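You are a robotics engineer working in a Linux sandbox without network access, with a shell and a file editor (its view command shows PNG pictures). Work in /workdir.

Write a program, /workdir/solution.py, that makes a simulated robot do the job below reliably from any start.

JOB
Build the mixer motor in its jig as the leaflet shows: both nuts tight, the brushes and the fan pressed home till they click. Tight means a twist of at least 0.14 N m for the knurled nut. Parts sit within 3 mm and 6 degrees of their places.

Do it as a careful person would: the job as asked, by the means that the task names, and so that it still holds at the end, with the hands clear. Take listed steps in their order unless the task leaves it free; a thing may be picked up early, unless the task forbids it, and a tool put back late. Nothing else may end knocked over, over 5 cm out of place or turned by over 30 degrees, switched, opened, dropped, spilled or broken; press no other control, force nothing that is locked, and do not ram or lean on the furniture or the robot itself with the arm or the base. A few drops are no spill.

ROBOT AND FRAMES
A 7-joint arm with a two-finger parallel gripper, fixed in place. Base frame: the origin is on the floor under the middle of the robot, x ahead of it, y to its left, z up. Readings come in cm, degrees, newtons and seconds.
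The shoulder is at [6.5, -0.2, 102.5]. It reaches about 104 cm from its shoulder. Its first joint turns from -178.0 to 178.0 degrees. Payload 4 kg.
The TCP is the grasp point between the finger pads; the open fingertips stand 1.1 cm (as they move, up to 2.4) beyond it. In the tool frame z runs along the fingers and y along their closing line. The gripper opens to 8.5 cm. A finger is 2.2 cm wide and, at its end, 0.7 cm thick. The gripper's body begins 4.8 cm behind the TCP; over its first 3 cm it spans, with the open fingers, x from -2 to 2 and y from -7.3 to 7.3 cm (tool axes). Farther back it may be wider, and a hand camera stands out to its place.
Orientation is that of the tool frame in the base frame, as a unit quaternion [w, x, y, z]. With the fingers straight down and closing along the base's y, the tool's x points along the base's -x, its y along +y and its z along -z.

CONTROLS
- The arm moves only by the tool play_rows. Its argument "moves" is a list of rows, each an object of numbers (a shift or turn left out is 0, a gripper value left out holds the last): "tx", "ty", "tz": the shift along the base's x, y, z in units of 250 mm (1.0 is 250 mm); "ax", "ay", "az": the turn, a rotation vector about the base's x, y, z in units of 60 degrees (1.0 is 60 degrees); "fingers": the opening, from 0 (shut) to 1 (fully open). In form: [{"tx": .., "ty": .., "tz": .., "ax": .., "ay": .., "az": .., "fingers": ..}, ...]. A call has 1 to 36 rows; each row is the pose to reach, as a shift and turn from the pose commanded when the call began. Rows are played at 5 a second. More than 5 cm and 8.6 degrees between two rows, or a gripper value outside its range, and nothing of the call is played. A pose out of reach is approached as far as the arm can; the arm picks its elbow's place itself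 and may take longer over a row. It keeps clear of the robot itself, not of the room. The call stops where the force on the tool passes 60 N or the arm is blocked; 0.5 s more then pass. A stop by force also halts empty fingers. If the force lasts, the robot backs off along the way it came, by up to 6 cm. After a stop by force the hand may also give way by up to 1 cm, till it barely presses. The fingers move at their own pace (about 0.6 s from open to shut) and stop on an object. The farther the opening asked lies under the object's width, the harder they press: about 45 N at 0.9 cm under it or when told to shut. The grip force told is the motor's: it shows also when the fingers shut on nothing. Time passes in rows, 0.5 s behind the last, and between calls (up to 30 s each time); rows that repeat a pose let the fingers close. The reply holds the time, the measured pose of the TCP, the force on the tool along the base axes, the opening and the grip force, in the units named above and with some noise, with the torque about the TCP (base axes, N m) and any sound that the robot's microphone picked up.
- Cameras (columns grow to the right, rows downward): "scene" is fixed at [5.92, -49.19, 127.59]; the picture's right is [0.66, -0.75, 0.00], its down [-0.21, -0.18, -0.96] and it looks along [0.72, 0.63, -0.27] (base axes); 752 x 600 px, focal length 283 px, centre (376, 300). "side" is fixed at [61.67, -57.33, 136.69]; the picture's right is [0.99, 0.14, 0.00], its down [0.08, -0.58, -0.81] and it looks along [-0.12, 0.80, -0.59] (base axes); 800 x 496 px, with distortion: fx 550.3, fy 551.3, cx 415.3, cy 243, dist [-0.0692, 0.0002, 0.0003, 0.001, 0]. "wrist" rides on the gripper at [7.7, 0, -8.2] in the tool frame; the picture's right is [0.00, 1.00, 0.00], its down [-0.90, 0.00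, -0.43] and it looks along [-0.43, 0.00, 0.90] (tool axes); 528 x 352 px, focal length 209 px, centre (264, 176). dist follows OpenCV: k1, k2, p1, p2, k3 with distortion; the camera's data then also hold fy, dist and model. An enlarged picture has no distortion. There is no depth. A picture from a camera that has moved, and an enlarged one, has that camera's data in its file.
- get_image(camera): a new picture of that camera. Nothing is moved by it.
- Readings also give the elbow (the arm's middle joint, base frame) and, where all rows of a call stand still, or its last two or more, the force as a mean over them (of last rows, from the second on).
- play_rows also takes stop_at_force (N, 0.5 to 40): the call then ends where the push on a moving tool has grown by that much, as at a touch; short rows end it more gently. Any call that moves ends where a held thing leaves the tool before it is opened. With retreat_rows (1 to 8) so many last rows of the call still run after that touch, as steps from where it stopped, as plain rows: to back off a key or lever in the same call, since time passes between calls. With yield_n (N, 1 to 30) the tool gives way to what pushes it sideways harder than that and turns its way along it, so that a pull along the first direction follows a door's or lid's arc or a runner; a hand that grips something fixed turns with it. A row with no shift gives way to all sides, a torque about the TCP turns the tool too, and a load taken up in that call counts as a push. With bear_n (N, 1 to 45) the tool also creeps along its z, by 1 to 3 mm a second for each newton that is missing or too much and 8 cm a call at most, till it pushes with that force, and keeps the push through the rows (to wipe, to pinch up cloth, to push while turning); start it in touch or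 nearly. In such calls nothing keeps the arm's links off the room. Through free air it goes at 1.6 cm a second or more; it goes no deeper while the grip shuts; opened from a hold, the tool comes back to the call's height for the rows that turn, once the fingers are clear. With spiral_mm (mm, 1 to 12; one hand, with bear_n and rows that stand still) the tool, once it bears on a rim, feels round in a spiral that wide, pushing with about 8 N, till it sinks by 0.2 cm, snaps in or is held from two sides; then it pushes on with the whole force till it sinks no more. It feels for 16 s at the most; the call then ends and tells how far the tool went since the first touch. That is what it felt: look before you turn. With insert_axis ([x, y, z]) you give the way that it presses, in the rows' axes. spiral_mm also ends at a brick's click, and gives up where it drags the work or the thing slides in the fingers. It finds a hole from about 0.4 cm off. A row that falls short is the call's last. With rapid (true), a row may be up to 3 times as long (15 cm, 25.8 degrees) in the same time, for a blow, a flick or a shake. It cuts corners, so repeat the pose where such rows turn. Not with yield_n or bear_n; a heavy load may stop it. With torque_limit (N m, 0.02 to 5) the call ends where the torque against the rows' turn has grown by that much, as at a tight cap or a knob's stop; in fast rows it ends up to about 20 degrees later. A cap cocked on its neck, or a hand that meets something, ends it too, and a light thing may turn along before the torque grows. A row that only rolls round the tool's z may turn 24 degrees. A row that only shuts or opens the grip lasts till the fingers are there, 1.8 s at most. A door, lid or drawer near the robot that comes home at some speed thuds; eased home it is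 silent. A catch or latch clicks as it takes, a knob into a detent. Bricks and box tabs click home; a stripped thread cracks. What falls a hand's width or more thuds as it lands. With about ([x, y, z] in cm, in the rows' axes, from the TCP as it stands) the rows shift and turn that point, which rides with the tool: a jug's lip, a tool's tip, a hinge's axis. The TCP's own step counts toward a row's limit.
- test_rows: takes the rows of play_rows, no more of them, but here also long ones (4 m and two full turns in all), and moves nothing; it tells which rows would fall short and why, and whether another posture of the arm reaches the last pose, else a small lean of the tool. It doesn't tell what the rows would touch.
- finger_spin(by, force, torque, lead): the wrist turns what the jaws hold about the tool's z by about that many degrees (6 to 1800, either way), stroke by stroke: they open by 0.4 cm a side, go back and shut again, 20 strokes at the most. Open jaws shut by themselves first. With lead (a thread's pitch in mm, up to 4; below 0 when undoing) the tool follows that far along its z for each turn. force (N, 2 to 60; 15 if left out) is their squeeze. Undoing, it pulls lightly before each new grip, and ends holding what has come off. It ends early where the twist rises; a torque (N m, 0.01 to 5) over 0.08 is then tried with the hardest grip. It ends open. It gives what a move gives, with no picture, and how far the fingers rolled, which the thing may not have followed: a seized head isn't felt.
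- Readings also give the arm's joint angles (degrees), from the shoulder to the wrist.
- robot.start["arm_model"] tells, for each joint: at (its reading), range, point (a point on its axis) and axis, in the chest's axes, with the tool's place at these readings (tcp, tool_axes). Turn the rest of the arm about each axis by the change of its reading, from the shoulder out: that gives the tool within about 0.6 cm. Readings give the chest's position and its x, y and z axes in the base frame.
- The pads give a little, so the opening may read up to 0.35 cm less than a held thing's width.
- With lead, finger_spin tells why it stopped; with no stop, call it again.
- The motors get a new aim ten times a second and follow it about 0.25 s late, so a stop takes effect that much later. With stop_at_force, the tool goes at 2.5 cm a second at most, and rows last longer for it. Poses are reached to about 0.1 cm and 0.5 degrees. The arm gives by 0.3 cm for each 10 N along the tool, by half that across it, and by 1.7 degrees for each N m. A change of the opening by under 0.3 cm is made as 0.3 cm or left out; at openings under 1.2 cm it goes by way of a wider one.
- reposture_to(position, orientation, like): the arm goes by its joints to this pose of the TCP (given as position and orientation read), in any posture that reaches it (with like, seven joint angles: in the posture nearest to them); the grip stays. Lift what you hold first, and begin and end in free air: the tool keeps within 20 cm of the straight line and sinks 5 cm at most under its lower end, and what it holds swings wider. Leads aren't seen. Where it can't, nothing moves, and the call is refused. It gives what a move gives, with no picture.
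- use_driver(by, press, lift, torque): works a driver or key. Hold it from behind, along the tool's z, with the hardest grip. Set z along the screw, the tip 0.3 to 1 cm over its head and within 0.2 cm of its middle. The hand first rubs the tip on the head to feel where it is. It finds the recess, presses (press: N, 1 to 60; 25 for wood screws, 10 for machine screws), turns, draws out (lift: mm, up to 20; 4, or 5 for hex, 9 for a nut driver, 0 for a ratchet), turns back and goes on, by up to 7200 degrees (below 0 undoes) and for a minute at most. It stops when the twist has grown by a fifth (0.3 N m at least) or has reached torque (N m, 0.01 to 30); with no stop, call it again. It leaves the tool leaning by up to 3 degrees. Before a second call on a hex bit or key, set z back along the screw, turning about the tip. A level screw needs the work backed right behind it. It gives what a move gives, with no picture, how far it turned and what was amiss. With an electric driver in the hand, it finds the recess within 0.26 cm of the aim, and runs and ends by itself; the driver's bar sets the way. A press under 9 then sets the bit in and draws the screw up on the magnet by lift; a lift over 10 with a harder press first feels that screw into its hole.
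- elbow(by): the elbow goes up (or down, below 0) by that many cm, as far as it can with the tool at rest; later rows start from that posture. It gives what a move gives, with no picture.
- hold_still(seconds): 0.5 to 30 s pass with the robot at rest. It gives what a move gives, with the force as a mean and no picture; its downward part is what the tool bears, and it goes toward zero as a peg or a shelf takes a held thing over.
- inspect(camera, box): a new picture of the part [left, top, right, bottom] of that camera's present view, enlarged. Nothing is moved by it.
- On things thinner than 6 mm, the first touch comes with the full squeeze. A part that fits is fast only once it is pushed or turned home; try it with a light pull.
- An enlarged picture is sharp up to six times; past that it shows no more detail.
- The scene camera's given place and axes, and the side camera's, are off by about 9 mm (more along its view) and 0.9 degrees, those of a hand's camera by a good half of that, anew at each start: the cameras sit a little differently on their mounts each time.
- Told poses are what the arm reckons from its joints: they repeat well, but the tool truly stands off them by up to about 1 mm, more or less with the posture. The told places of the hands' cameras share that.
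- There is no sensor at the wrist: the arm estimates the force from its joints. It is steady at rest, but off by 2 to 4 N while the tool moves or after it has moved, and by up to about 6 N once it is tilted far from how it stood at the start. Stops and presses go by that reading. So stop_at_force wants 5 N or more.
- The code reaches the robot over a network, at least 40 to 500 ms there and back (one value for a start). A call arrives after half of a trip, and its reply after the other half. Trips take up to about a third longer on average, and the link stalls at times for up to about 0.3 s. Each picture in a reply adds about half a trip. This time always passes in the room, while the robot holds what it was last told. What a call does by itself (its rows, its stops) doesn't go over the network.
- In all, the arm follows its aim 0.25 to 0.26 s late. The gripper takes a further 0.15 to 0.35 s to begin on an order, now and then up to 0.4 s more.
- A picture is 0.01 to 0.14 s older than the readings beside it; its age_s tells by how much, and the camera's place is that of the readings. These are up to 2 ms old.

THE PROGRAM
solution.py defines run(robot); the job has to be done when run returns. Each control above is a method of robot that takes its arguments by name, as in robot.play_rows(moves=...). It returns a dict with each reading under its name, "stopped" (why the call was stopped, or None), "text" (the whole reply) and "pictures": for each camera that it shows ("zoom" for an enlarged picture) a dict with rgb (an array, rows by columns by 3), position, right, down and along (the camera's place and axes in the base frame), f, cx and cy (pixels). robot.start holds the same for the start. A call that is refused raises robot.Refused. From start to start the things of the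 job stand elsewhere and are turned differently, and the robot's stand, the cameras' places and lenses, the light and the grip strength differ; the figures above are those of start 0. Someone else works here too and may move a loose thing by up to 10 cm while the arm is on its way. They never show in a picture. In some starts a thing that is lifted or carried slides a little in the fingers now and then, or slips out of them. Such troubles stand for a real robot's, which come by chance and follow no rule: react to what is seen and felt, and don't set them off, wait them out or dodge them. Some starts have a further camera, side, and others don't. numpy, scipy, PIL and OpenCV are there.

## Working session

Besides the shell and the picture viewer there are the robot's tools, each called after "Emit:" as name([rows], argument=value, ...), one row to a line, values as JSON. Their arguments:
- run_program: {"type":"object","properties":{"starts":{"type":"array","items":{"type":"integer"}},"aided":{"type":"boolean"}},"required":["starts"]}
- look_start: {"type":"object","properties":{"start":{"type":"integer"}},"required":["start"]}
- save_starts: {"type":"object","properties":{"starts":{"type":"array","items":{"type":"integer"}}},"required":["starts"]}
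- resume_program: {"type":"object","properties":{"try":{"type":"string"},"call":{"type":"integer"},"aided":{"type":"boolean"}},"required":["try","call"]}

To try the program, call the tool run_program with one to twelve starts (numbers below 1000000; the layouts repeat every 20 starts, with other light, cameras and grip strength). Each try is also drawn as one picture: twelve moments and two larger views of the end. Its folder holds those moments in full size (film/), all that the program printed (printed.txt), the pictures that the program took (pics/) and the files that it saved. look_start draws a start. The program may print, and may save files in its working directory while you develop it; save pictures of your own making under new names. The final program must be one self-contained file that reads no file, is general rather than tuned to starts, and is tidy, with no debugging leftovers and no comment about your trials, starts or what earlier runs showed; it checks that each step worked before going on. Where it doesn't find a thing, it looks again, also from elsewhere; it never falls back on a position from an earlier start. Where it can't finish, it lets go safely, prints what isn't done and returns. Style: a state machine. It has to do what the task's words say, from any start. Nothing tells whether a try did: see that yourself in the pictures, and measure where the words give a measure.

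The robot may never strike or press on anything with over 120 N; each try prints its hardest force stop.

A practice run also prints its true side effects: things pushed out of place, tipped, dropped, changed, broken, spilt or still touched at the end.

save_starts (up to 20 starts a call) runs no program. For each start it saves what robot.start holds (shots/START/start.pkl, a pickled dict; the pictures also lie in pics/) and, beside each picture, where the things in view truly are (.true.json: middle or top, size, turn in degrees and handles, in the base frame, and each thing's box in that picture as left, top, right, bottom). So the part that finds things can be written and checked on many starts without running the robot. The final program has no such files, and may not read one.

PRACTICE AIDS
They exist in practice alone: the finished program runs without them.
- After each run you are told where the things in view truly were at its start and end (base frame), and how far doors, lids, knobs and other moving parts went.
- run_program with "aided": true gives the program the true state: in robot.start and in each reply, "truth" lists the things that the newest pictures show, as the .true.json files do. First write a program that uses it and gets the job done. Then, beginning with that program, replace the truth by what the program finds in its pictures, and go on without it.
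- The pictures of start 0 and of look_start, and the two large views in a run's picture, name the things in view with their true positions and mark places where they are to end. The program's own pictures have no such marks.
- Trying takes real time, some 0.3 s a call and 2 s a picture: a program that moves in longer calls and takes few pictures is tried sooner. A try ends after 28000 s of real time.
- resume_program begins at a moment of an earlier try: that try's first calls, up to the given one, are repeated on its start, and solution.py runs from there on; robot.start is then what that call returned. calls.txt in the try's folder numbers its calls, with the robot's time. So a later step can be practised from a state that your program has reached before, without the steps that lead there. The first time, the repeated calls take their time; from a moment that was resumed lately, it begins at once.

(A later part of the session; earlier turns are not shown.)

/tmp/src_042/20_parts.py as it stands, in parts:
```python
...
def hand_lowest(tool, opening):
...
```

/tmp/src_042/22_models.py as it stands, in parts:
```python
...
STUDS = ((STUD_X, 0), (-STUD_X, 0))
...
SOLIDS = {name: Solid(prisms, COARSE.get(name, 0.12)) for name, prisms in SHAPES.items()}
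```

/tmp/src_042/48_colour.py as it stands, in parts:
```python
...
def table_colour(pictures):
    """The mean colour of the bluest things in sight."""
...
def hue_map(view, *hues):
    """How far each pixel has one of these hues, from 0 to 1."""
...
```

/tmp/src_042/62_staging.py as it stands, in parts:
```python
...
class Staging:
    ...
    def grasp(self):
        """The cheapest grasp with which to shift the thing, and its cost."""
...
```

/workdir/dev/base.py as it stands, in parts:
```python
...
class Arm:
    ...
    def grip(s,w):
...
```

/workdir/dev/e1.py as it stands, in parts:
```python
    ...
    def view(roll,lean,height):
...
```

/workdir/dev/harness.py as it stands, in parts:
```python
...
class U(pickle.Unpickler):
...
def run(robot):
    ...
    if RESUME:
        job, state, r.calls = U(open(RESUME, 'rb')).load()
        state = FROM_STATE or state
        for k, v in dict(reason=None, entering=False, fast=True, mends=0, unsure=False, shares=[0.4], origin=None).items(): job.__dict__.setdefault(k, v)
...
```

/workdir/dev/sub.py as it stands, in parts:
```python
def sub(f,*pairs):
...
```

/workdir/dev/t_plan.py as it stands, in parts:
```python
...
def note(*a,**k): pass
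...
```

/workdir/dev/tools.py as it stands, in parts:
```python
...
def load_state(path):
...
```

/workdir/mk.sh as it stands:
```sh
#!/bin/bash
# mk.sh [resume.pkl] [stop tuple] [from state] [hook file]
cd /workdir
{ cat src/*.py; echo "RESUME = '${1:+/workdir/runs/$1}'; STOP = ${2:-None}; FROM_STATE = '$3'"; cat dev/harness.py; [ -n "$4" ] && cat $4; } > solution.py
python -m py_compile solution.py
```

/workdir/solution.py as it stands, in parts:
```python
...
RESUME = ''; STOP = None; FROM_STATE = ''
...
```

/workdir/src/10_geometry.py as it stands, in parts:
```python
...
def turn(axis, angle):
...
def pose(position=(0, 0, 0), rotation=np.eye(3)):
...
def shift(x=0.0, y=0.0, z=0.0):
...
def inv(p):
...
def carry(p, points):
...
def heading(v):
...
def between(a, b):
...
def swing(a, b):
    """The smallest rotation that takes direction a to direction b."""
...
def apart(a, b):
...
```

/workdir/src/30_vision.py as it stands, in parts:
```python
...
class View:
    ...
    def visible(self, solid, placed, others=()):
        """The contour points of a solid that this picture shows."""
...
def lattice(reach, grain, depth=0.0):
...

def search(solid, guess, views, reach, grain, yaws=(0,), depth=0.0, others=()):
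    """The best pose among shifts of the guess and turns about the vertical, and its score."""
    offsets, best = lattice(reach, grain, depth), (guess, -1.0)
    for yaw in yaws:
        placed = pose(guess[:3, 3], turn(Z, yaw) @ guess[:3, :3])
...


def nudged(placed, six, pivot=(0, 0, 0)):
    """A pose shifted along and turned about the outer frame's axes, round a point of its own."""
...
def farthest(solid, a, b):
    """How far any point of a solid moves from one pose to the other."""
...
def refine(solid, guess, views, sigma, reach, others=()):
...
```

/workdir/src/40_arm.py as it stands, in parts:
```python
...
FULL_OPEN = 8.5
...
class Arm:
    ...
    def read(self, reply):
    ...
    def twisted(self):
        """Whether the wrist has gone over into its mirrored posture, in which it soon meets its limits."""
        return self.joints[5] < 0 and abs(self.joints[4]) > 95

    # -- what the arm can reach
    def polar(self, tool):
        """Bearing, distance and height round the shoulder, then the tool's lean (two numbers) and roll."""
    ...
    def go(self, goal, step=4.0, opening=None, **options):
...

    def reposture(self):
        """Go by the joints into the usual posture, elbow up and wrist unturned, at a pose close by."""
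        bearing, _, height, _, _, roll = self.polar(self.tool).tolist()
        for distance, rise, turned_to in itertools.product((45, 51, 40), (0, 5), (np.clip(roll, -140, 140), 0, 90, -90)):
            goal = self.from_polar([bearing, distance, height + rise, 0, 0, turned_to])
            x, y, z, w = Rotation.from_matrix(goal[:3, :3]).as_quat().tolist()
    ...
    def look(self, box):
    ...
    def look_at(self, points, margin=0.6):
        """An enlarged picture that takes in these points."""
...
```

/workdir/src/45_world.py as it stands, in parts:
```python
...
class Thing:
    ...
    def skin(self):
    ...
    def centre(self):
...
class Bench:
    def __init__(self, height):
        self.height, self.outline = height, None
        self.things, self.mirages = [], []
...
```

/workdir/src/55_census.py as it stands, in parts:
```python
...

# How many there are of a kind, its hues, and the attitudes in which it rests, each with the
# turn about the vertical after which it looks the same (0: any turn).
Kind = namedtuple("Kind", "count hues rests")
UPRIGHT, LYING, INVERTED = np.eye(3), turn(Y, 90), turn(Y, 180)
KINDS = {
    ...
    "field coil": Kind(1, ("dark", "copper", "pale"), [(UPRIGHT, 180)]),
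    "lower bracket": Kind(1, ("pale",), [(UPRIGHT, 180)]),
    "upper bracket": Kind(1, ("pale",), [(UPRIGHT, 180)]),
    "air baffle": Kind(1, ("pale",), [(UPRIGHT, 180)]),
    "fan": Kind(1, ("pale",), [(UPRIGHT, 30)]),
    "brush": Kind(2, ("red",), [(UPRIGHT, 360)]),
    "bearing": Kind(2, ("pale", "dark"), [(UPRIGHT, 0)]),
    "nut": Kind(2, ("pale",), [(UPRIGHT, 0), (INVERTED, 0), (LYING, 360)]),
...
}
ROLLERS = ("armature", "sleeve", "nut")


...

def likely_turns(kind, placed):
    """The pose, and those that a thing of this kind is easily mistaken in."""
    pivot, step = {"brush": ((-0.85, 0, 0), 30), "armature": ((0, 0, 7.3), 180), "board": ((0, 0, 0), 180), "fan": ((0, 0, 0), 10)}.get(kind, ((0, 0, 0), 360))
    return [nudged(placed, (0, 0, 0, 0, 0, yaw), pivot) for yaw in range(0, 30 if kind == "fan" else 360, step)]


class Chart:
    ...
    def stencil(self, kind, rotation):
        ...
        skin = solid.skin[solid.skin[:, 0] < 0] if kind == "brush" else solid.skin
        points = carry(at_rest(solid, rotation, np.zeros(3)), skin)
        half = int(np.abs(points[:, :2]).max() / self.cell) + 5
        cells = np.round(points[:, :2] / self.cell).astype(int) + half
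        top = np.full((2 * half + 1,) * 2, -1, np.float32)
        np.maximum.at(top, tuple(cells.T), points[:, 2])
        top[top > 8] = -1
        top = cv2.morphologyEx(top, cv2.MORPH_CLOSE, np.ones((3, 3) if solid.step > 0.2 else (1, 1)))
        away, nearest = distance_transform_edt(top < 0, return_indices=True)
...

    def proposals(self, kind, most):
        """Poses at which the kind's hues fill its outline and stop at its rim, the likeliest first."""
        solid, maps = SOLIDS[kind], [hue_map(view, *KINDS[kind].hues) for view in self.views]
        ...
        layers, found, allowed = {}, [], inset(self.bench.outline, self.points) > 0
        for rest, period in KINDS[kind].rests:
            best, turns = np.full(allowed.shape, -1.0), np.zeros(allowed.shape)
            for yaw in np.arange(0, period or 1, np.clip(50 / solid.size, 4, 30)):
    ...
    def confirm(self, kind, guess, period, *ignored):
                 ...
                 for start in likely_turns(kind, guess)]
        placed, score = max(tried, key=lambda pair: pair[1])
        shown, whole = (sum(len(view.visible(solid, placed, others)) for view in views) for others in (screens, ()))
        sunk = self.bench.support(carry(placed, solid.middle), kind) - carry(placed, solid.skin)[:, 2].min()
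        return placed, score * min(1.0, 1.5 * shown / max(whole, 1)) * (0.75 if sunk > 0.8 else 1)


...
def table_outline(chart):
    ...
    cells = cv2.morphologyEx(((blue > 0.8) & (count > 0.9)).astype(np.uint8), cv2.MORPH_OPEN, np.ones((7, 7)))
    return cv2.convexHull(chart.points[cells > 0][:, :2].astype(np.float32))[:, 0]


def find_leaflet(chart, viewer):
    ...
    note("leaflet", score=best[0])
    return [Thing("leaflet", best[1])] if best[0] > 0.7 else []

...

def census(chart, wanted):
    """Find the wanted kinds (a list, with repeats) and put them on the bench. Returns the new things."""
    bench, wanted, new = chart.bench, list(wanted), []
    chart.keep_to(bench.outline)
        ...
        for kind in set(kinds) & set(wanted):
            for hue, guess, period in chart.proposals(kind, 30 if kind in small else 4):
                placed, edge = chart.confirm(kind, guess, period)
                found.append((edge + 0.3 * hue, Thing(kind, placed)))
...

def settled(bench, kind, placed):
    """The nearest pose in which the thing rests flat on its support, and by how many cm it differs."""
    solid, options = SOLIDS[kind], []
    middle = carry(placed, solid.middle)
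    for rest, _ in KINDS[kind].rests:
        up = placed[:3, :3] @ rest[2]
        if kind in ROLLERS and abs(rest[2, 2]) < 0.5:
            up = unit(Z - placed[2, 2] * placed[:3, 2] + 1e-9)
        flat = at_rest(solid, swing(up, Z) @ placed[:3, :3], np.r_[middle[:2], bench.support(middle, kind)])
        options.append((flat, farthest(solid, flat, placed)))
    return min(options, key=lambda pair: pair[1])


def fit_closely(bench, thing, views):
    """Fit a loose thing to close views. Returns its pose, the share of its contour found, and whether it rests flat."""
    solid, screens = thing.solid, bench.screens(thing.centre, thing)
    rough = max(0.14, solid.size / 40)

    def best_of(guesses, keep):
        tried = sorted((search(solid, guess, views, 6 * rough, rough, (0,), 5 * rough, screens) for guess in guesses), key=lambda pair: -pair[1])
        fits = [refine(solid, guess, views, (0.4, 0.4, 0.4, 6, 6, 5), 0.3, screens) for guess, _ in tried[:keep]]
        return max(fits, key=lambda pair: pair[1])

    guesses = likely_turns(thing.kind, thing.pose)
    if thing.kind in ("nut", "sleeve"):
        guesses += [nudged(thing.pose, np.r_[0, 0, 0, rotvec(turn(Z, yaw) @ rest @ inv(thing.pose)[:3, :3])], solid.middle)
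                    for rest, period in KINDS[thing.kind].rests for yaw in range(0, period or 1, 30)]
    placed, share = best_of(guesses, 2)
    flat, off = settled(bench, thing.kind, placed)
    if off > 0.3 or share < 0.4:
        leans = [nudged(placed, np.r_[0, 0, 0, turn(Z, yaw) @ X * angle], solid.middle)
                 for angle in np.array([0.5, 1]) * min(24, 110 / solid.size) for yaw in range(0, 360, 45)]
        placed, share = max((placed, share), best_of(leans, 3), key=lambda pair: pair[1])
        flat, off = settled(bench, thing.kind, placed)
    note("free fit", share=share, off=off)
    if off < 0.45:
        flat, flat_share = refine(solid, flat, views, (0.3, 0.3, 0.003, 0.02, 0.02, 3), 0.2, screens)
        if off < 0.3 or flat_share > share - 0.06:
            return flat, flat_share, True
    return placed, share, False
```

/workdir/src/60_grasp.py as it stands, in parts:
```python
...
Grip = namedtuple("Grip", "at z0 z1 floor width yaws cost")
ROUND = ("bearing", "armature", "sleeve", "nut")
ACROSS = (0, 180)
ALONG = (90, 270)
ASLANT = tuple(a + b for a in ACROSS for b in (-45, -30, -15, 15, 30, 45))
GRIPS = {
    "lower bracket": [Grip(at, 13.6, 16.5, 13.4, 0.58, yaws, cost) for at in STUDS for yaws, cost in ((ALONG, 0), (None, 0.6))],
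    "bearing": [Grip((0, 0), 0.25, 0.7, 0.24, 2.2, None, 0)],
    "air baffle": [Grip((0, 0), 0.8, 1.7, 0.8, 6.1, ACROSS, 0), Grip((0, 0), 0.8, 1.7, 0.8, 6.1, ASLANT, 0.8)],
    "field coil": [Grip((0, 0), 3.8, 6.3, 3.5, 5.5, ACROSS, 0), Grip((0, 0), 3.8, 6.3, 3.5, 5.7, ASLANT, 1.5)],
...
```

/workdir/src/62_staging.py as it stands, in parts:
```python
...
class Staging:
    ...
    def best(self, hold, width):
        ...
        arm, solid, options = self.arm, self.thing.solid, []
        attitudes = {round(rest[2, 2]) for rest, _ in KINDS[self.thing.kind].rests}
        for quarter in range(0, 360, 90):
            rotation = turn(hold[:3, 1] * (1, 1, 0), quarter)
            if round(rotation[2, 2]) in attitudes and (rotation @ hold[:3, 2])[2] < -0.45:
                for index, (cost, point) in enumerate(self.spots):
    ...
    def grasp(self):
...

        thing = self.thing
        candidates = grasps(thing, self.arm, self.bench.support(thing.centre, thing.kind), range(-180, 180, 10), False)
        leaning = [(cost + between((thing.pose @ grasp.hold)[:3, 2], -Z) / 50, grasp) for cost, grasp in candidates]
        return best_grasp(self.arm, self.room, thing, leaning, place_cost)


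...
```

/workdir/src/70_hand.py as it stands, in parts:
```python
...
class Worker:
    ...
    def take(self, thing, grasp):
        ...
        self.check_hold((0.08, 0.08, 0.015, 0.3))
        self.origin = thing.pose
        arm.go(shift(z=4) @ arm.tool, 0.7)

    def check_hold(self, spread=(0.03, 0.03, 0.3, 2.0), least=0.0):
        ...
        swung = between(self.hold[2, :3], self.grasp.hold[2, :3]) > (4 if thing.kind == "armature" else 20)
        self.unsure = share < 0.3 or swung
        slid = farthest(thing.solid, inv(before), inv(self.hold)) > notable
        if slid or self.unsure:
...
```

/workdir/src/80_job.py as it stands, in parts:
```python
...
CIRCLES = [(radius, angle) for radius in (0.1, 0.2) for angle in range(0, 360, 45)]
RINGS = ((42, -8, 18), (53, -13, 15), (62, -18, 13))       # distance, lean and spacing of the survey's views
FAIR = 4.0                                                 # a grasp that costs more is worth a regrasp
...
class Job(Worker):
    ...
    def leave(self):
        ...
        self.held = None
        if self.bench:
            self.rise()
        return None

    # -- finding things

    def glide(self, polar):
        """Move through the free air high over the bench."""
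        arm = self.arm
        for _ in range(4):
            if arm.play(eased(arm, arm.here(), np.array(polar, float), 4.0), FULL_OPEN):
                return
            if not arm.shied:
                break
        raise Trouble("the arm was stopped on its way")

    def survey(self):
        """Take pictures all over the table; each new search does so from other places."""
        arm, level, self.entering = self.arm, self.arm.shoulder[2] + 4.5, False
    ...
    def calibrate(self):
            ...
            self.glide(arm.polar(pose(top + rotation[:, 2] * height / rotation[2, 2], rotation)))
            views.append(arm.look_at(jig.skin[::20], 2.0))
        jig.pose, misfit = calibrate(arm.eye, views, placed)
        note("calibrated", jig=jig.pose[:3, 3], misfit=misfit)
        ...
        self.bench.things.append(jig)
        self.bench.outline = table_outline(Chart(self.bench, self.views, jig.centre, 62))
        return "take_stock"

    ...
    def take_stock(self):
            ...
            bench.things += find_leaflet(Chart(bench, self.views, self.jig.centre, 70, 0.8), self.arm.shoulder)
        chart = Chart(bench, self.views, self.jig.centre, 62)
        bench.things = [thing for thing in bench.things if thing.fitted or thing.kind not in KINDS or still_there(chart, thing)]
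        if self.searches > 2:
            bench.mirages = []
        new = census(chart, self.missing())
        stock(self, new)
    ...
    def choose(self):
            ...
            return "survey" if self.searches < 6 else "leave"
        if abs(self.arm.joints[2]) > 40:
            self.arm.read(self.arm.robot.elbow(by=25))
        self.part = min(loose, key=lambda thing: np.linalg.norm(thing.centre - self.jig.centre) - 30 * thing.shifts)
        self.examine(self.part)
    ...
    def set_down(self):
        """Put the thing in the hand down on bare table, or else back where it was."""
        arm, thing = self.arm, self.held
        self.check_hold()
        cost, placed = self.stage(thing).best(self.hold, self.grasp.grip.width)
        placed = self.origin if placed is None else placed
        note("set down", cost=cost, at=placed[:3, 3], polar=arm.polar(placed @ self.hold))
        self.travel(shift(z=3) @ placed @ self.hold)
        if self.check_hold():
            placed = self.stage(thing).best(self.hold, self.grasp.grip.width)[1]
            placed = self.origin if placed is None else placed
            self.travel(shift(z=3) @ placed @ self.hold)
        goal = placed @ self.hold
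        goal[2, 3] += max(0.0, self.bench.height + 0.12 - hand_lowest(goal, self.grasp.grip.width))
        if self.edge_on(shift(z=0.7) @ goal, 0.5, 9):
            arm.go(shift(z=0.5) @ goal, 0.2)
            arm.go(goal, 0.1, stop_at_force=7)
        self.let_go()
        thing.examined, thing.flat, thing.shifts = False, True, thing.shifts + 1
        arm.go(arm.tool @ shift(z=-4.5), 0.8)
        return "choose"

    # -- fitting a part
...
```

```bash
cd /workdir && rm -rf /tmp/src_045 && cp -r src /tmp/src_045 && cat dev/sub.py && cat > /tmp/e.py <<'E'
exec(open('/workdir/dev/sub.py').read())
sub('src/40_arm.py',
('''        """Whether the wrist has gone over into its mirrored posture, in which it soon meets its limits."""
        return self.joints[5] < 0 and abs(self.joints[4]) > 95
''','''        """Whether the wrist or the shoulder has gone over into its mirrored posture, where it soon meets its limits."""
        return self.joints[5] < 0 and abs(self.joints[4]) > 95 or abs(self.joints[2]) > 90
'''),
('''    def reposture(self):
        """Go by the joints into the usual posture, elbow up and wrist unturned, at a pose close by."""
        bearing, _, height, _, _, roll = self.polar(self.tool).tolist()
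        for distance, rise, turned_to in itertools.product((45, 51, 40), (0, 5), (np.clip(roll, -140, 140), 0, 90, -90)):
''','''    def raise_elbow(self, slack):
        """Bring the elbow back to its top if the upper arm has turned by more than `slack`."""
        if slack < abs(self.joints[2]) < 90:
            self.read(self.robot.elbow(by=25))

    def reposture(self, roll=None):
        """Go by the joints into the usual posture, elbow up and wrist unturned, at a pose close by."""
        bearing, _, height, _, _, rolled = self.polar(self.tool).tolist()
        roll = np.clip(rolled, -140, 140) if roll is None else roll
        for distance, rise, turned_to in itertools.product((45, 51, 40), (0, 5), (roll, 0, 90, -90)):
'''))
sub('src/30_vision.py',
('''def search(solid, guess, views, reach, grain, yaws=(0,), depth=0.0, others=()):
    """The best pose among shifts of the guess and turns about the vertical, and its score."""
    offsets, best = lattice(reach, grain, depth), (guess, -1.0)
''','''def search(solid, guess, views, reach, grain, yaws=(0,), depth=0.0, others=(), floor=-math.inf):
    """The best pose above the floor among shifts of the guess and turns about the vertical, and its score."""
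    offsets, spare = lattice(reach, grain, depth), carry(guess, solid.skin)[:, 2].min() - floor
    guess = shift(z=max(-spare, 0)) @ guess
    offsets, best = offsets[offsets[:, 2] >= -max(spare, 0)], (guess, -1.0)
'''))
sub('src/55_census.py',
('''# How many there are of a kind, its hues, and the attitudes in which it rests, each with the
# turn about the vertical after which it looks the same (0: any turn).
Kind = namedtuple("Kind", "count hues rests")
''','''# How many there are of a kind, its hues, the attitudes in which it rests, and those in which it may lie
# after a fall; each attitude with the turn about the vertical after which it looks the same (0: any turn).
Kind = namedtuple("Kind", "count hues rests falls", defaults=([],))
'''),
('''    "lower bracket": Kind(1, ("pale",), [(UPRIGHT, 180)]),
    "upper bracket": Kind(1, ("pale",), [(UPRIGHT, 180)]),
''','''    "lower bracket": Kind(1, ("pale",), [(UPRIGHT, 180)], [(turn(X, 98.3), 360), (turn(Y, 92.4), 360)]),
    "upper bracket": Kind(1, ("pale",), [(UPRIGHT, 180)], [(turn(Y, 32.9), 360)]),
'''),
('''    "brush": Kind(2, ("red",), [(UPRIGHT, 360)]),
''','''    "brush": Kind(2, ("red",), [(UPRIGHT, 360)], [(turn(Y, -90), 90)]),
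'''),
('''ROLLERS = ("armature", "sleeve", "nut")
''','''ROUND = ("bearing", "armature", "sleeve", "nut")
PIVOTS = {"brush": (-0.85, 0, 0.7), "armature": (0, 0, 7.3)}      # the middle of what shows best, if not of the whole
'''),
('''def likely_turns(kind, placed):
    """The pose, and those that a thing of this kind is easily mistaken in."""
    pivot, step = {"brush": ((-0.85, 0, 0), 30), "armature": ((0, 0, 7.3), 180), "board": ((0, 0, 0), 180), "fan": ((0, 0, 0), 10)}.get(kind, ((0, 0, 0), 360))
    return [nudged(placed, (0, 0, 0, 0, 0, yaw), pivot) for yaw in range(0, 30 if kind == "fan" else 360, step)]
''','''def ups(kind, attitudes, near):
    """The directions of a thing's own that may point up in these attitudes; of a round thing's, those nearest to `near`."""
    return [turn(Z, yaw) @ attitude[2] for attitude, _ in attitudes
            for yaw in ([heading(near) - heading(attitude[2])] if kind in ROUND else range(0, 360, KINDS[kind].rests[0][1]))]


def likely_turns(kind, placed):
    """The pose, and those that a thing of this kind is easily mistaken in."""
    yaws = {"brush": range(0, 360, 30), "armature": (0, 180), "board": (0, 180), "fan": (0, 10, 20)}.get(kind, (0,))
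    return [nudged(placed, (0, 0, 0, 0, 0, yaw), PIVOTS.get(kind, (0, 0, 0))) for yaw in yaws]


def other_rests(bench, kind, placed):
    """All the poses in which a thing of this kind could rest where this one is."""
    solid, poses = SOLIDS[kind], []
    pivot = PIVOTS.get(kind, solid.middle)
    point = carry(placed, pivot)
    for attitude, period in KINDS[kind].rests + KINDS[kind].falls:
        for yaw in np.arange(0, period or 1, np.clip(90 / solid.size, 10, 30)):
            flat = at_rest(solid, turn(Z, yaw) @ attitude, np.r_[point[:2], bench.support(point, kind)])
            poses.append(pose((point - carry(flat, pivot)) * (1, 1, 0)) @ flat)
    return poses


def likelihood(bench, kind, placed, views, screens):
    """How far a fit is to be trusted: less where it is mostly hidden, or sunk into what it stands on."""
    solid = SOLIDS[kind]
    shown, whole = (sum(len(view.visible(solid, placed, others)) for view in views) for others in (screens, ()))
    sunk = bench.support(carry(placed, solid.middle), kind) - carry(placed, solid.skin)[:, 2].min()
    return min(1.0, 1.5 * shown / max(whole, 1)) * (0.75 if sunk > 0.8 else 1)
'''),
('''        points = carry(at_rest(solid, rotation, np.zeros(3)), skin)
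''','''        points = carry(at_rest(solid, rotation, np.zeros(3)), skin)
        points = points[points[:, 2] < 8]
'''),
('''        top[top > 8] = -1
''',''),
('''    def proposals(self, kind, most):
''','''    def proposals(self, kind, attitudes, most):
'''),
('''        for rest, period in KINDS[kind].rests:
            best, turns''','''        for rest, period in attitudes:
            best, turns'''),
('''        placed, score = max(tried, key=lambda pair: pair[1])
        shown, whole = (sum(len(view.visible(solid, placed, others)) for view in views) for others in (screens, ()))
        sunk = self.bench.support(carry(placed, solid.middle), kind) - carry(placed, solid.skin)[:, 2].min()
        return placed, score * min(1.0, 1.5 * shown / max(whole, 1)) * (0.75 if sunk > 0.8 else 1)
''','''        placed, score = max(tried, key=lambda pair: pair[1])
        return placed, score * likelihood(self.bench, kind, placed, views, screens)
'''),
('''    return cv2.convexHull(chart.points[cells > 0][:, :2].astype(np.float32))[:, 0]
''','''    return cv2.convexHull(np.vstack([chart.bench.outline, chart.points[cells > 0][:, :2]]).astype(np.float32))[:, 0]
'''),
('''if best[0] > 0.7 else []''','''if best[0] > 1.05 else []'''),
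('''def census(chart, wanted):
    """Find the wanted kinds (a list, with repeats) and put them on the bench. Returns the new things."""
''','''def census(chart, wanted, fallen):
    """Find the wanted kinds (a list, with repeats), perhaps also as they lie after a fall, and put them on the bench."""
'''),
('''            for hue, guess, period in chart.proposals(kind, 30 if kind in small else 4):
''','''            groups = [KINDS[kind].rests] + [[attitude] for attitude in KINDS[kind].falls if fallen]
            for hue, guess, period in [one for group in groups for one in chart.proposals(kind, group, 30 if kind in small else 4)]:
'''),
)
s=open('src/55_census.py').read()
s=s[:s.index('def settled(')]+'''def settled(bench, kind, placed):
    """The nearest pose in which the thing rests on its support alone, and by how many cm it differs."""
    solid, options = SOLIDS[kind], []
    middle = carry(placed, solid.middle)
    for up in ups(kind, KINDS[kind].rests + KINDS[kind].falls, placed[2, :3]):
        flat = at_rest(solid, swing(placed[:3, :3] @ up, Z) @ placed[:3, :3], np.r_[middle[:2], bench.support(middle, kind)])
        options.append((flat, farthest(solid, flat, placed)))
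    return min(options, key=lambda pair: pair[1])


def rests_well(kind, rotation):
    return any(between(up, rotation[2, :3]) < 2 for up in ups(kind, KINDS[kind].rests, rotation[2, :3]))


def fit_closely(bench, thing, views):
    """Fit a loose thing to close views. Returns its pose, the share of its contour found, and whether it rests as it should."""
    kind, solid, screens = thing.kind, thing.solid, bench.screens(thing.centre, thing)
    rough = max(0.14, solid.size / 40)

    def best_of(guesses, keep, best=(None, -1.0)):
        tried = [search(solid, guess, views, 6 * rough, rough, (0,), 5 * rough, screens, bench.height - 0.25) for guess in guesses]
        for guess, _ in sorted(tried, key=lambda pair: -pair[1])[:keep]:
            placed, share = refine(solid, guess, views, (0.4, 0.4, 0.4, 6, 6, 5), 0.3, screens)
            best = max(best, (placed, share * likelihood(bench, kind, placed, views, screens)), key=lambda pair: pair[1])
        return best

    def doubtful(placed, share):
        return share < 0.4 or settled(bench, kind, placed)[1] > 0.3

    best = best_of(likely_turns(kind, thing.pose), 2)
    if doubtful(*best) or kind in ("nut", "sleeve", "brush"):
        best = best_of(other_rests(bench, kind, thing.pose), 3, best)
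    if doubtful(*best):
        best = best_of([nudged(best[0], np.r_[0, 0, 0, turn(Z, yaw) @ X * angle], solid.middle)
                        for angle in np.array([0.5, 1]) * min(24, 110 / solid.size) for yaw in range(0, 360, 45)], 3, best)
    placed, share = best
    flat, off = settled(bench, kind, placed)
    note("free fit", share=share, off=off)
    if off < 0.45:
        flat, flat_share = refine(solid, flat, views, (0.3, 0.3, 0.003, 0.02, 0.02, 3), 0.2, screens)
        if off < 0.3 or flat_share > share - 0.06:
            return flat, flat_share, rests_well(kind, flat)
    return placed, share, False
'''
open('src/55_census.py','w').write(s)
sub('src/45_world.py',('self.height, self.outline = height, None','self.height, self.outline = height, np.zeros((0, 2))'))
sub('src/60_grasp.py',
('''ROUND = ("bearing", "armature", "sleeve", "nut")
''',''),
('''for yaws, cost in ((ALONG, 0), (None, 0.6))],
''','''for yaws, cost in ((ALONG, 0), (None, 0.6))]
                     + [Grip(at, 5.6, 8.0, None, 0.58, ALONG + ACROSS, 0.3) for at in STUDS],
'''))
sub('src/62_staging.py',
('''        attitudes = {round(rest[2, 2]) for rest, _ in KINDS[self.thing.kind].rests}
''',''),
('''if round(rotation[2, 2]) in attitudes and (rotation''','''if rests_well(self.thing.kind, rotation) and (rotation'''),
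('''        leaning = [(cost + between((thing.pose @ grasp.hold)[:3, 2], -Z) / 50, grasp) for cost, grasp in candidates]
        return best_grasp(self.arm, self.room, thing, leaning, place_cost)
''','''        return best_grasp(self.arm, self.room, thing, [(cost + unease(grasp), grasp) for cost, grasp in candidates], place_cost)
'''),
('''        thing = self.thing
        candidates =''','''        def unease(grasp):
            """For a leaning hand, and for the lever of the thing's weight."""
            pinch = carry(thing.pose, (*grasp.grip.at, (grasp.grip.z0 + grasp.grip.z1) / 2))
            return between((thing.pose @ grasp.hold)[:3, 2], -Z) / 50 + math.dist(pinch[:2], thing.centre[:2]) / 5

        thing = self.thing
        candidates ='''))
sub('src/70_hand.py',
('''        self.origin = thing.pose
''','''        self.origin = arm.tool
'''),
('''        self.unsure = share < 0.3 or swung
''','''        pinch = (*self.grasp.grip.at, self.grasp.grip.z1)
        self.unsure = share < 0.3 or swung or math.dist(carry(inv(self.hold), pinch), carry(inv(self.grasp.hold), pinch)) > 1.0
'''))
sub('src/80_job.py',
('''        if self.bench:
            self.rise()
        self.views, span = [], (-34, 104)
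        for ring, (distance, lean, spacing) in enumerate(RINGS):
            bearings = np.arange(span[1] - self.searches * 0.4 % 1 * spacing, span[0] - spacing / 2, -spacing)
            for bearing in bearings[::-1] if ring == 1 else bearings:
                self.glide([bearing, distance - 2 * (self.searches % 3), level, 0, lean, 0])
                self.views.append(arm.look([132, 12 - 6 * ring, 396, 188 - 6 * ring]))
            if ring == 0:
                if arm.eye.table is None:
                    arm.eye.table = table_colour([view.rgb for view in self.views])
                seen = [b for b, view in zip(bearings, self.views) if hue_map(view, "table")[:120, 130:400].mean() > 0.1]
                span = (min(seen), max(seen)) if seen else span
''','''        if self.bench:
            self.rise()
        else:
            arm.go(shift(z=max(0.0, level + 2 - arm.tool[2, 3])) @ arm.tool, 3.0, FULL_OPEN)
            arm.reposture(0)
        self.views, span = [], SPAN
        for ring, (distance, lean, spacing) in enumerate(RINGS):
            bearings = np.arange(span[1] - self.searches * 0.4 % 1 * spacing, span[0] - spacing / 2, -spacing)
            bearings, views = bearings[::-1] if ring == 1 else bearings, []
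            for bearing in bearings:
                self.glide([bearing, distance - 2 * (self.searches % 3), level, 0, lean, 0])
                views.append(arm.look([132, 12 - 6 * ring, 396, 188 - 6 * ring]))
            if arm.eye.table is None:
                arm.eye.table = table_colour([view.rgb for view in views])
            seen = [bearing for bearing, view in zip(bearings, views) if hue_map(view, "table")[:120, 130:400].mean() > 0.05]
            span = np.clip((min(seen) - 18, max(seen) + 18), *SPAN) if seen else span
            self.views += [view for view in views if hue_map(view, "table").mean() > 0.02]
'''),
('''RINGS = (''','''SPAN = (-34, 104)                                          # the bearings that the survey takes in
RINGS = ('''),
('''            views.append(arm.look_at(jig.skin[::20], 2.0))
''','''            arm.raise_elbow(6)
            views.append(arm.look_at(jig.skin[::20], 2.0))
'''),
('''        self.bench.outline = table_outline(Chart(self.bench, self.views, jig.centre, 62))
''',''),
('''        chart = Chart(bench, self.views, self.jig.centre, 62)
''','''        chart = Chart(bench, self.views, self.jig.centre, 62)
        bench.outline = table_outline(chart)
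'''),
('''census(chart, self.missing())''','''census(chart, self.missing(), self.searches > 1)'''),
('''        if abs(self.arm.joints[2]) > 40:
            self.arm.read(self.arm.robot.elbow(by=25))
''','''        self.arm.raise_elbow(35)
'''),
('''        """Put the thing in the hand down on bare table, or else back where it was."""
        arm, thing = self.arm, self.held
        self.check_hold()
        cost, placed = self.stage(thing).best(self.hold, self.grasp.grip.width)
        placed = self.origin if placed is None else placed
        note("set down", cost=cost, at=placed[:3, 3], polar=arm.polar(placed @ self.hold))
        self.travel(shift(z=3) @ placed @ self.hold)
        if self.check_hold():
            placed = self.stage(thing).best(self.hold, self.grasp.grip.width)[1]
            placed = self.origin if placed is None else placed
            self.travel(shift(z=3) @ placed @ self.hold)
        goal = placed @ self.hold
        goal[2, 3] += max(0.0, self.bench.height + 0.12 - hand_lowest(goal, self.grasp.grip.width))
        if self.edge_on(shift(z=0.7) @ goal, 0.5, 9):
            arm.go(shift(z=0.5) @ goal, 0.2)
            arm.go(goal, 0.1, stop_at_force=7)
        self.let_go()
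        thing.examined, thing.flat, thing.shifts = False, True, thing.shifts + 1
        arm.go(arm.tool @ shift(z=-4.5), 0.8)
        return "choose"
''','''        """Put the thing in the hand down on bare table; or back where it was, if it is about to slip or nothing better is found."""
        arm, thing, goal = self.arm, self.held, None
        for _ in range(3):
            if not self.check_hold() and goal is not None:
                break
            at_origin = apart(arm.tool, shift(z=4) @ self.origin) < 0.5
            placed = None if self.unsure and at_origin else self.stage(thing).best(self.hold, self.grasp.grip.width)[1]
            goal = self.origin if placed is None else placed @ self.hold
            goal = shift(z=max(0.0, self.bench.height + 0.12 - hand_lowest(goal, self.grasp.grip.width))) @ goal
            note("set down", back=placed is None, at=goal[:3, 3], polar=arm.polar(goal))
            if placed is None and at_origin:
                break
            self.travel(shift(z=3 if placed is not None else 4) @ goal)
        if self.edge_on(shift(z=0.7) @ goal, 0.5, 9):
            arm.go(shift(z=0.5) @ goal, 0.2)
            arm.go(goal, 0.1, stop_at_force=7)
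        self.check_hold(least=1)
        self.let_go()
        thing.examined, thing.flat, thing.shifts = False, True, thing.shifts + (placed is not None)
        arm.go(arm.tool @ shift(z=-4.5), 0.8)
        return "choose"
'''))
E
python /tmp/e.py && ./mk.sh && grep -n "ROLLERS" src/*.py; cat dev/t_plan.py
```

```text
def sub(f,*pairs):
    s=open(f).read()
    for a,b in pairs:
        assert a in s,(f,a)
        s=s.replace(a,b)
    open(f,'w').write(s)
exec(open('/workdir/dev/tools.py').read())
import time
class Rb: start=pickle.load(open('/workdir/shots/0/start.pkl','rb')); Refused=KeyError
def note(*a,**k): pass
for p in sys.argv[1:]:
    d=load_data(p); views=d['survey']; d['eye'].table=table_colour([v.rgb for v in views])
    job=Job(Rb); job.arm.shoulder=d['shoulder']; job.jig=Thing('jig',d['jig']); b=job.bench=Bench(d['jig'][2,3]); b.things=[job.jig]
    b.outline=table_outline(Chart(b,views,job.jig.centre,62)); b.things+=d['things']; out=[]
    for t in b.loose():
        t.pose[2,3]+=b.height-72; t.flat=min(t.tilt,abs(t.tilt-90))<1
        if t.flat: t.pose=settled(b,t.kind,t.pose)[0]
    while len(job.done)<14:
        t0=time.time()
        job.part=min([t for t in b.loose() if t.kind==job.step.kind],key=lambda t:np.linalg.norm(t.centre-job.jig.centre)-30*t.shifts)
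        try: th,g,st=job.next_move()
        except Trouble as e: out.append(f'!!{job.step.kind}'); th=job.part; th.pose=job.frame@job.step.homes[0]; th.fitted=True; job.done.append(th); continue
        r=job.arm.polar(pose(th.centre))[1]
        if st:
            c,at=job.stage(th).best(g.hold,g.grip.width); th.pose=at; th.flat=True; th.shifts+=1
            out.append(f'[{th.kind[:5]} r{r:.0f}>{job.arm.polar(at)[1]:.0f} p{g.pitch} c{c:.1f} {time.time()-t0:.0f}s]')
        else:
            c=job.step_cost(th)[0]; pl=best_placing(job.arm,job.room(th),job.step,job.frame,g.hold,g.grip.width); th.pose=job.frame@pl.home; th.fitted=True; job.done.append(th)
            out.append(f'{th.kind[:3]}{c:.1f}'+(f'p{g.pitch}' if g.pitch else ''))
    print(p[-2:],' '.join(out),flush=True)
```

```bash
cd /workdir && cat > /tmp/t1.py <<'E'
exec(open('/workdir/dev/tools.py').read())
import time
def stock(job,new): print('new',[(t.kind,np.round(t.centre,1),np.round(t.pose[2,:3],2)) for t in new])
def note(what,*a,found=(),**k):
    if found: print([(round(s,2),np.round(t.centre,1).tolist(),np.round(t.pose[2,:3],1).tolist()) for s,t in found[:5]])
for st in ('35','43'):
    f=sorted(glob.glob(f'/workdir/runs/045_start{st}/s*take_stock.pkl'))[1]
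    job=load_state(f); t0=time.time(); print(f, job.take_stock(), time.time()-t0)
    job.part=[t for t in job.bench.loose() if t.kind==job.step.kind][-1]; th=job.part
    for k in range(3):
        th.pose=settled(job.bench,th.kind,th.pose)[0]; th.flat=rests_well(th.kind,th.pose); t0=time.time()
        th,g,stg=job.next_move(); print(th.kind,stg,g.pitch,g.grip,job.arm.polar(th.pose@g.hold),time.time()-t0)
        if not stg: break
        c,at=job.stage(th).best(g.hold,g.grip.width); print(' ->',c,at[:3,3],at[2,:3],job.arm.polar(at@g.hold)); th.pose=at; th.shifts+=1
E
python /tmp/t1.py
```

```text
[(np.float64(0.51), [17.4, 52.8, 76.5], [-1.0, 0.0, -0.0]), (np.float64(0.42), [66.6, 56.6, 76.0], [-1.0, 0.0, -0.0]), (np.float64(0.34), [65.7, 58.7, 79.9], [0.0, 0.0, 1.0]), (np.float64(0.33), [54.5, 53.4, 76.7], [-1.0, 0.0, -0.0]), (np.float64(0.25), [71.3, 52.6, 73.7], [0.0, 1.0, -0.1])]
new [('lower bracket', array([17.4, 52.8, 76.5]), array([-1.  ,  0.  , -0.04]))]
/workdir/runs/045_start35/s0140_0_take_stock.pkl choose 31.49312734603882
lower bracket True -50 Grip(at=(-3.9, 0), z0=5.6, z1=8.0, floor=None, width=0.58, yaws=(90, 270, 0, 180), cost=0.3) [ 77.25   54.392  81.226 -33.128 -26.463 -51.382] 5.799492597579956
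 -> 1.259838493455358 [50.559 40.158 71.948] [0. 0. 1.] [ 37.517  59.198  79.445  49.57   -6.541 -97.517]
lower bracket False 0 Grip(at=(-3.9, 0), z0=13.6, z1=16.5, floor=13.4, width=0.58, yaws=(90, 270), cost=0) [38.312 59.312 88.082  0.     0.    -8.312] 0.46940183639526367
[(np.float64(0.48), [58.2, 36.1, 72.5], [0.0, 0.0, 1.0]), (np.float64(0.47), [58.0, 36.2, 72.9], [0.0, 0.0, 1.0]), (np.float64(0.44), [56.4, 34.3, 74.1], [1.0, 0.0, 0.0])]
new [('brush', array([58.2, 36.1, 72.5]), array([0., 0., 1.]))]
/workdir/runs/045_start43/s0621_11_take_stock.pkl choose 4.371870517730713
brush False 0 Grip(at=(-1.35, 0), z0=0, z1=1.4, floor=0.2, width=1.4, yaws=(0,), cost=0) [34.461 62.177 74.705  0.     0.    10.955] 0.022813081741333008
```

```bash
cd /workdir && cat > /tmp/e.py <<'E'
exec(open('/workdir/dev/sub.py').read())
sub('src/55_census.py',('search(solid, guess, views, 6 * rough, rough,','search(solid, guess, views, max(1.15, 6 * rough), rough,'))
sub('dev/harness.py',
('''        job, state, r.calls = U(open(RESUME, 'rb')).load()
''','''        global STOP
        job, state, r.calls = min((U(open('/workdir/runs/' + f, 'rb')).load() for f in RESUME.split()), key=lambda s: math.dist(s[0].arm.tool[:3, 3], robot.start['position']))
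        if isinstance(STOP, int): STOP = (len(job.done) + STOP, 'choose')
'''))
sub('mk.sh',("'${1:+/workdir/runs/$1}'","'$1'"))
E
python /tmp/e.py; ls runs/045_start42/s02[12]* runs/045_start44/s031* runs/045_start43/s062* runs/045_start35/s014*; ./mk.sh "045_start35/s0140_0_take_stock.pkl 045_start43/s0621_11_take_stock.pkl 045_start44/s0313_5_choose.pkl 045_start42/s0224_4_pick.pkl" 1
```

```text
runs/045_start35/s0140_0_choose.pkl
runs/045_start35/s0140_0_survey.pkl
runs/045_start35/s0140_0_take_stock.pkl
runs/045_start42/s0211_3_release.pkl
runs/045_start42/s0213_3_verify.pkl
runs/045_start42/s0219_4_choose.pkl
runs/045_start42/s0224_4_pick.pkl
runs/045_start42/s0224_4_plan.pkl
runs/045_start43/s0621_11_choose.pkl
runs/045_start43/s0621_11_take_stock.pkl
runs/045_start43/s0626_11_pick.pkl
runs/045_start43/s0626_11_plan.pkl
runs/045_start43/s0628_11_choose.pkl
runs/045_start43/s0628_11_recover.pkl
runs/045_start44/s0313_5_choose.pkl
runs/045_start44/s0318_5_choose.pkl
runs/045_start44/s0318_5_plan.pkl
runs/045_start44/s0318_5_recover.pkl
```

Emit:
resume_program(try="runs/045_start35", call=140, aided=true)

```text
start 35: the program ran to its end; ended at 332 s after 57 calls; force stops 0; side effects: none; picture: runs/046_start35/film.png
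truly, at the start (base frame, cm): lower bracket middle [28.2, 64.2, 80.3], turned -118.0 degrees; sealed bearing middle [43.0, 28.2, 73.7], turned -45.0 degrees; mixer armature middle [5.2, 72.8, 73.8], turned 133.0 degrees; air baffle middle [-0.1, 64.2, 72.9], turned 61.0 degrees; field coil middle [19.4, 45.4, 75.6], turned -110.0 degrees; upper bracket middle [38.8, 53.1, 73.7], turned -45.0 degrees; sealed bearing middle [47.2, 23.9, 73.7], turned -45.0 degrees; spacer sleeve middle [61.2, 21.2, 74.1], turned 41.0 degrees; spacer sleeve middle [26.6, 32.4, 74.1], turned 62.0 degrees; knurled nut middle [76.7, 32.7, 72.8], turned -166.0 degrees; carbon brush middle [62.0, 32.8, 72.7], turned -32.0 degrees; knurled nut middle [32.5, 22.0, 72.8], turned -153.0 degrees; carbon brush middle [59.6, 24.7, 72.7], turned -50.0 degrees; cooling fan middle [48.9, 8.0, 72.8], turned -54.0 degrees; parts board middle [44.8, 21.4, 73.0], turned -45.0 degrees; drilled block middle [14.7, 64.2, 73.2], turned -45.0 degrees
truly, at the end (base frame, cm): lower bracket middle [31.7, 38.8, 81.3], turned 135.0 degrees; sealed bearing middle [43.0, 28.2, 73.7], turned -45.0 degrees; mixer armature middle [5.2, 72.8, 73.8], turned 133.0 degrees; air baffle middle [-0.1, 64.2, 72.9], turned 61.0 degrees; field coil middle [14.4, 46.4, 75.6], turned -110.0 degrees; upper bracket middle [38.8, 53.1, 73.7], turned -45.0 degrees; sealed bearing middle [47.2, 23.9, 73.7], turned -45.0 degrees; spacer sleeve middle [61.2, 21.2, 74.1], turned 41.0 degrees; spacer sleeve middle [26.6, 32.4, 74.1], turned 62.0 degrees; knurled nut middle [76.7, 32.7, 72.8], turned -166.0 degrees; carbon brush middle [62.0, 32.8, 72.7], turned -32.0 degrees; knurled nut middle [32.5, 22.0, 72.8], turned -153.0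 degrees; carbon brush middle [59.6, 24.7, 72.7], turned -50.0 degrees; cooling fan middle [48.9, 8.0, 72.8], turned -54.0 degrees; parts board middle [44.8, 21.4, 73.0], turned -45.0 degrees; drilled block middle [14.7, 64.2, 73.2], turned -45.0 degrees
done 1 choose the part slipped out of the fingers
```

```bash
cd /workdir && ./lg 046 35 0 999 "push\|anchor\|aimed" 170 | head -40
```

```text
[140] == take_stock lower bracket t=0
[140] stock lowe99.0 missing []
[140] == choose lower bracket t=31
[145] located lower bracket share 0.38 at [17.4 52.88 76.47] moved [0.01 0.11 0.] rot [0.01 0. 0.38] TRUE [17.6, 52.8, 76.5] tilt 92 flat=False
[145] grasp kind=lower bracket staging=True pitch=-50 hold=[-4.73 0. 7.5] polar=[77.27 54.5 81.23 -32.95 -26.68 -51.02]
[146] MOVED field coil [14.4, 46.4, 75.6] 0 from (19.4, 45.4, 75.6) tcp [15.24, 51.84, 84.52]
[147] pre-grasp lower bracket share 0.46 at [17.46 52.9 76.45] moved [0.06 0.01 -0.02] rot [-0.7 -0.37 -0.09] 
[152] closed width=0.56 want=0.58 force=[1. -2.3 -0.8] err=[-0.01 0.01 -0.01]
[153] in hand lower bracket share 0.52 at [17.49 52.96 76.44] moved [0.03 0.06 -0.01] rot [0.18 0.09 0.17] by=0.11 slid=[0.04 -0.01 0.04] turn=[0.3 0.1 -0.05]
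[154] == set_down lower bracket t=62
[155] in hand lower bracket share 0.55 at [17.46 52.95 80.39] moved [-0.04 -0.01 3.94] rot [-0.14 -0.03 -0.05] by=0.11 slid=[-0.04 -0. 0.08] turn=[-0.1 0.11 -0.11]
[155] set down back=False at=[52.96 35.98 79.53] polar=[37.44 59.17 79.53 50.06 -6.25 -97.53]
[158] in hand lower bracket share 0.60 at [50.58 40.18 83.25] moved [33.09 -12.74 2.89] rot [29.2 95.69 -65.93] by=0.10 slid=[0.03 0. -0.02] turn=[-0.09 -0.34 -0.06]
[162] in hand lower bracket share 0.61 at [50.66 40.16 80.43] moved [0.07 -0.02 -2.84] rot [0.6 0.88 -0.02] by=0.07 slid=[0.04 0. -0.] turn=[0.03 -0.24 0.06]
[164] == choose lower bracket t=76
[170] located lower bracket share 0.62 at [50.59 40.05 80.3] moved [-0.05 -0.13 -0.13] rot [-0.32 -0.48 0.1] TRUE [50.6, 40.0, 80.3] tilt 0 flat=True
[170] grasp kind=lower bracket staging=False pitch=0 hold=[-3.9 0. 16.13] polar=[38.21 59.3 88.09 -0.01 0.01 -7.79]
[172] pre-grasp lower bracket share 0.65 at [50.57 40.03 80.3] moved [-0.02 -0.01 0.] rot [-0.08 0.13 0.] 
[174] closed width=0.56 want=0.58 force=[1.9 -0.6 0.8] err=[0.02 -0.05 0.01]
[175] in hand lower bracket share 0.64 at [50.59 40.04 80.32] moved [0.02 0.01 0.02] rot [0.04 0.05 -0.] by=0.05 slid=[0.01 -0.02 0.02] turn=[0.05 0.11 -0.02]
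[177] in hand lower bracket share 0.67 at [50.59 39.98 84.35] moved [-0.02 -0.03 4.06] rot [-0.18 0.09 0.01] by=0.02 slid=[-0.01 -0.01 0.02] turn=[-0.03 0. -0.03]
[177] placing cost=0.00 drop=0 polar=[51.71 45.86 89.13 -0.02 -0.05 -6.69]
[178] == aim lower bracket t=94
[179] in hand lower bracket share 0.66 at [31.56 38.83 83.28] moved [-19.05 -1.14 -1.04] rot [0.07 -0.2 14.44] by=0.02 slid=[-0. -0.01 -0.] turn=[-0.09 0.01 0.09]
[187] in hand lower bracket share 0.67 at [31.54 38.82 82.34] moved [-0.03 0. -0.89] rot [0.32 0.58 -0.13] by=0.01 slid=[0. 0. -0.] turn=[-0.02 -0.01 0.02]
[189] inserted short=0.00 force=[0.2 -1.4 5.] off=[0.06 0.04 0.]
[197] verified lower bracket share 0.59 at [31.61 38.75 81.35] moved [0.01 -0.02 0.05] rot [0.1 -0.07 0.04] TRUE [31.7, 38.8, 81.3] tilt 0 local=[-0.02 -0.01 0.05] tilt=0
[197] == choose lower bearing t=110
```

Emit:
resume_program(try="runs/045_start43", call=621, aided=true)

```text
start 43: the program ran to its end; ended at 1423 s after 61 calls; force stops 0; side effects: none; picture: runs/047_start43/film.png
truly, at the start (base frame, cm): lower bracket middle [20.2, 60.5, 80.3], turned -160.0 degrees; sealed bearing middle [46.5, 38.7, 73.7], turned -45.0 degrees; mixer armature middle [37.5, 59.8, 73.8], turned 75.0 degrees; air baffle middle [5.9, 68.6, 72.8], turned -45.0 degrees; field coil middle [43.4, 67.3, 75.6], turned 142.0 degrees; upper bracket middle [42.4, 51.9, 73.7], turned -149.0 degrees; sealed bearing middle [50.8, 34.5, 73.7], turned -45.0 degrees; spacer sleeve middle [19.5, 50.3, 74.1], turned -149.0 degrees; spacer sleeve middle [33.4, 36.5, 74.1], turned -144.0 degrees; knurled nut middle [24.2, 49.5, 72.8], turned -159.0 degrees; carbon brush middle [59.4, 37.2, 72.7], turned -50.0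 degrees; knurled nut middle [62.6, 45.9, 72.8], turned -173.0 degrees; carbon brush middle [66.2, 43.6, 72.7], turned -30.0 degrees; cooling fan middle [56.3, 18.0, 72.8], turned -106.0 degrees; drilled block middle [18.2, 74.8, 73.2], turned -45.0 degrees
truly, at the end (base frame, cm): 
done 11 None there is no way to grasp the brush
```

Emit:
resume_program(try="runs/045_start44", call=313, aided=true)

```text
start 44: the program ran to its end; ended at 1154 s after 223 calls; force stops 1, the hardest at 77 N; side effects: mix foot on the floor; mix baffle on the floor; mix bearing0 on the floor; picture: runs/048_start44/film.png
truly, at the start (base frame, cm): lower bracket middle [28.5, 55.6, 80.3], turned 73.0 degrees; sealed bearing middle [42.8, 29.3, 73.7], turned -45.0 degrees; mixer armature middle [8.2, 73.8, 73.8], turned -37.0 degrees; air baffle middle [5.1, 54.9, 72.8], turned -149.0 degrees; field coil middle [16.2, 48.4, 75.6], turned -57.0 degrees; upper bracket middle [27.6, 34.1, 73.7], turned -135.0 degrees; sealed bearing middle [47.0, 25.0, 73.7], turned -45.0 degrees; spacer sleeve middle [39.2, 32.2, 73.2], turned -118.0 degrees; spacer sleeve middle [37.9, 16.3, 74.1], turned -92.0 degrees; knurled nut middle [61.0, 29.4, 72.8], turned 90.0 degrees; carbon brush middle [55.7, 40.1, 72.7], turned -42.0 degrees; knurled nut middle [55.5, 33.0, 72.8], turned 134.0 degrees; carbon brush middle [58.5, 36.5, 72.7], turned -52.0 degrees; cooling fan middle [46.1, 43.4, 72.8], turned -175.0 degrees; parts board middle [44.5, 22.6, 73.0], turned -45.0 degrees; drilled block middle [14.7, 64.2, 73.2], turned -45.0 degrees
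truly, at the end (base frame, cm): lower bracket middle [31.5, 16.2, 1.5], turned 13.0 degrees; sealed bearing middle [30.1, 22.0, 2.4], turned -170.0 degrees; mixer armature middle [8.2, 73.8, 73.8], turned -37.0 degrees; air baffle middle [56.3, 59.3, 0.9], turned 62.0 degrees; field coil middle [11.0, 49.0, 75.6], turned -30.0 degrees; upper bracket middle [62.7, 11.9, 73.7], turned 180.0 degrees; sealed bearing middle [47.0, 25.0, 73.7], turned -45.0 degrees; spacer sleeve middle [26.1, 39.1, 74.4], turned 147.0 degrees; spacer sleeve middle [37.9, 16.3, 74.1], turned -92.0 degrees; knurled nut middle [61.0, 29.4, 72.8], turned 90.0 degrees; carbon brush middle [55.7, 40.1, 72.7], turned -42.0 degrees; knurled nut middle [55.5, 33.0, 72.8], turned 134.0 degrees; carbon brush middle [58.5, 36.5, 72.7], turned -52.0 degrees; cooling fan middle [46.1, 43.4, 72.8], turned -175.0 degrees
done 5 None there is no way to grasp the sleeve
```

Emit:
resume_program(try="runs/045_start42", call=224, aided=true)

```text
start 42: the program ran to its end; ended at 503 s after 28 calls; force stops 0; side effects: none; picture: runs/049_start42/film.png
truly, at the start (base frame, cm): lower bracket middle [8.2, 80.3, 80.3], turned -126.0 degrees; sealed bearing middle [44.1, 33.1, 73.7], turned -34.0 degrees; mixer armature middle [30.6, 62.4, 73.8], turned -123.0 degrees; air baffle middle [2.5, 67.0, 72.8], turned -34.0 degrees; field coil middle [19.9, 60.4, 75.6], turned 147.0 degrees; upper bracket middle [48.3, 54.6, 73.7], turned -106.0 degrees; sealed bearing middle [49.1, 29.8, 73.7], turned -34.0 degrees; spacer sleeve middle [47.8, 26.2, 74.9], turned 175.0 degrees; spacer sleeve middle [26.1, 40.5, 72.6], turned -44.0 degrees; knurled nut middle [39.6, 50.5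, 72.8], turned -28.0 degrees; carbon brush middle [51.3, 40.3, 72.7], turned -22.0 degrees; knurled nut middle [21.4, 44.7, 72.8], turned 73.0 degrees; carbon brush middle [58.5, 34.2, 72.7], turned -47.0 degrees; cooling fan middle [66.4, 33.2, 72.8], turned 58.0 degrees; parts board middle [47.1, 26.9, 73.0], turned -34.0 degrees; drilled block middle [14.7, 71.3, 73.2], turned -45.0 degrees
truly, at the end (base frame, cm): lower bracket middle [31.6, 45.8, 81.3], turned 135.0 degrees; sealed bearing middle [31.6, 45.9, 75.1], turned -13.0 degrees; mixer armature middle [31.6, 45.9, 82.6], turned -120.0 degrees; air baffle middle [31.6, 45.8, 77.5], turned -45.0 degrees; field coil middle [31.6, 45.9, 80.9], turned 136.0 degrees; upper bracket middle [48.3, 54.6, 73.7], turned -106.0 degrees; sealed bearing middle [49.1, 29.8, 73.7], turned -34.0 degrees; spacer sleeve middle [47.8, 26.2, 74.9], turned 175.0 degrees; spacer sleeve middle [26.1, 40.5, 72.6], turned -44.0 degrees; knurled nut middle [39.6, 50.5, 72.8], turned -28.0 degrees; carbon brush middle [51.3, 40.3, 72.7], turned -22.0 degrees; knurled nut middle [21.4, 44.7, 72.8], turned 73.0 degrees; carbon brush middle [58.5, 34.2, 72.7], turned -47.0 degrees; cooling fan middle [66.4, 33.2, 72.8], turned 58.0 degrees; parts board middle [47.1, 26.9, 73.0], turned -34.0 degrees; drilled block middle [14.7, 71.3, 73.2], turned -45.0 degrees
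done 5 choose the bearing has slid in the fingers
```

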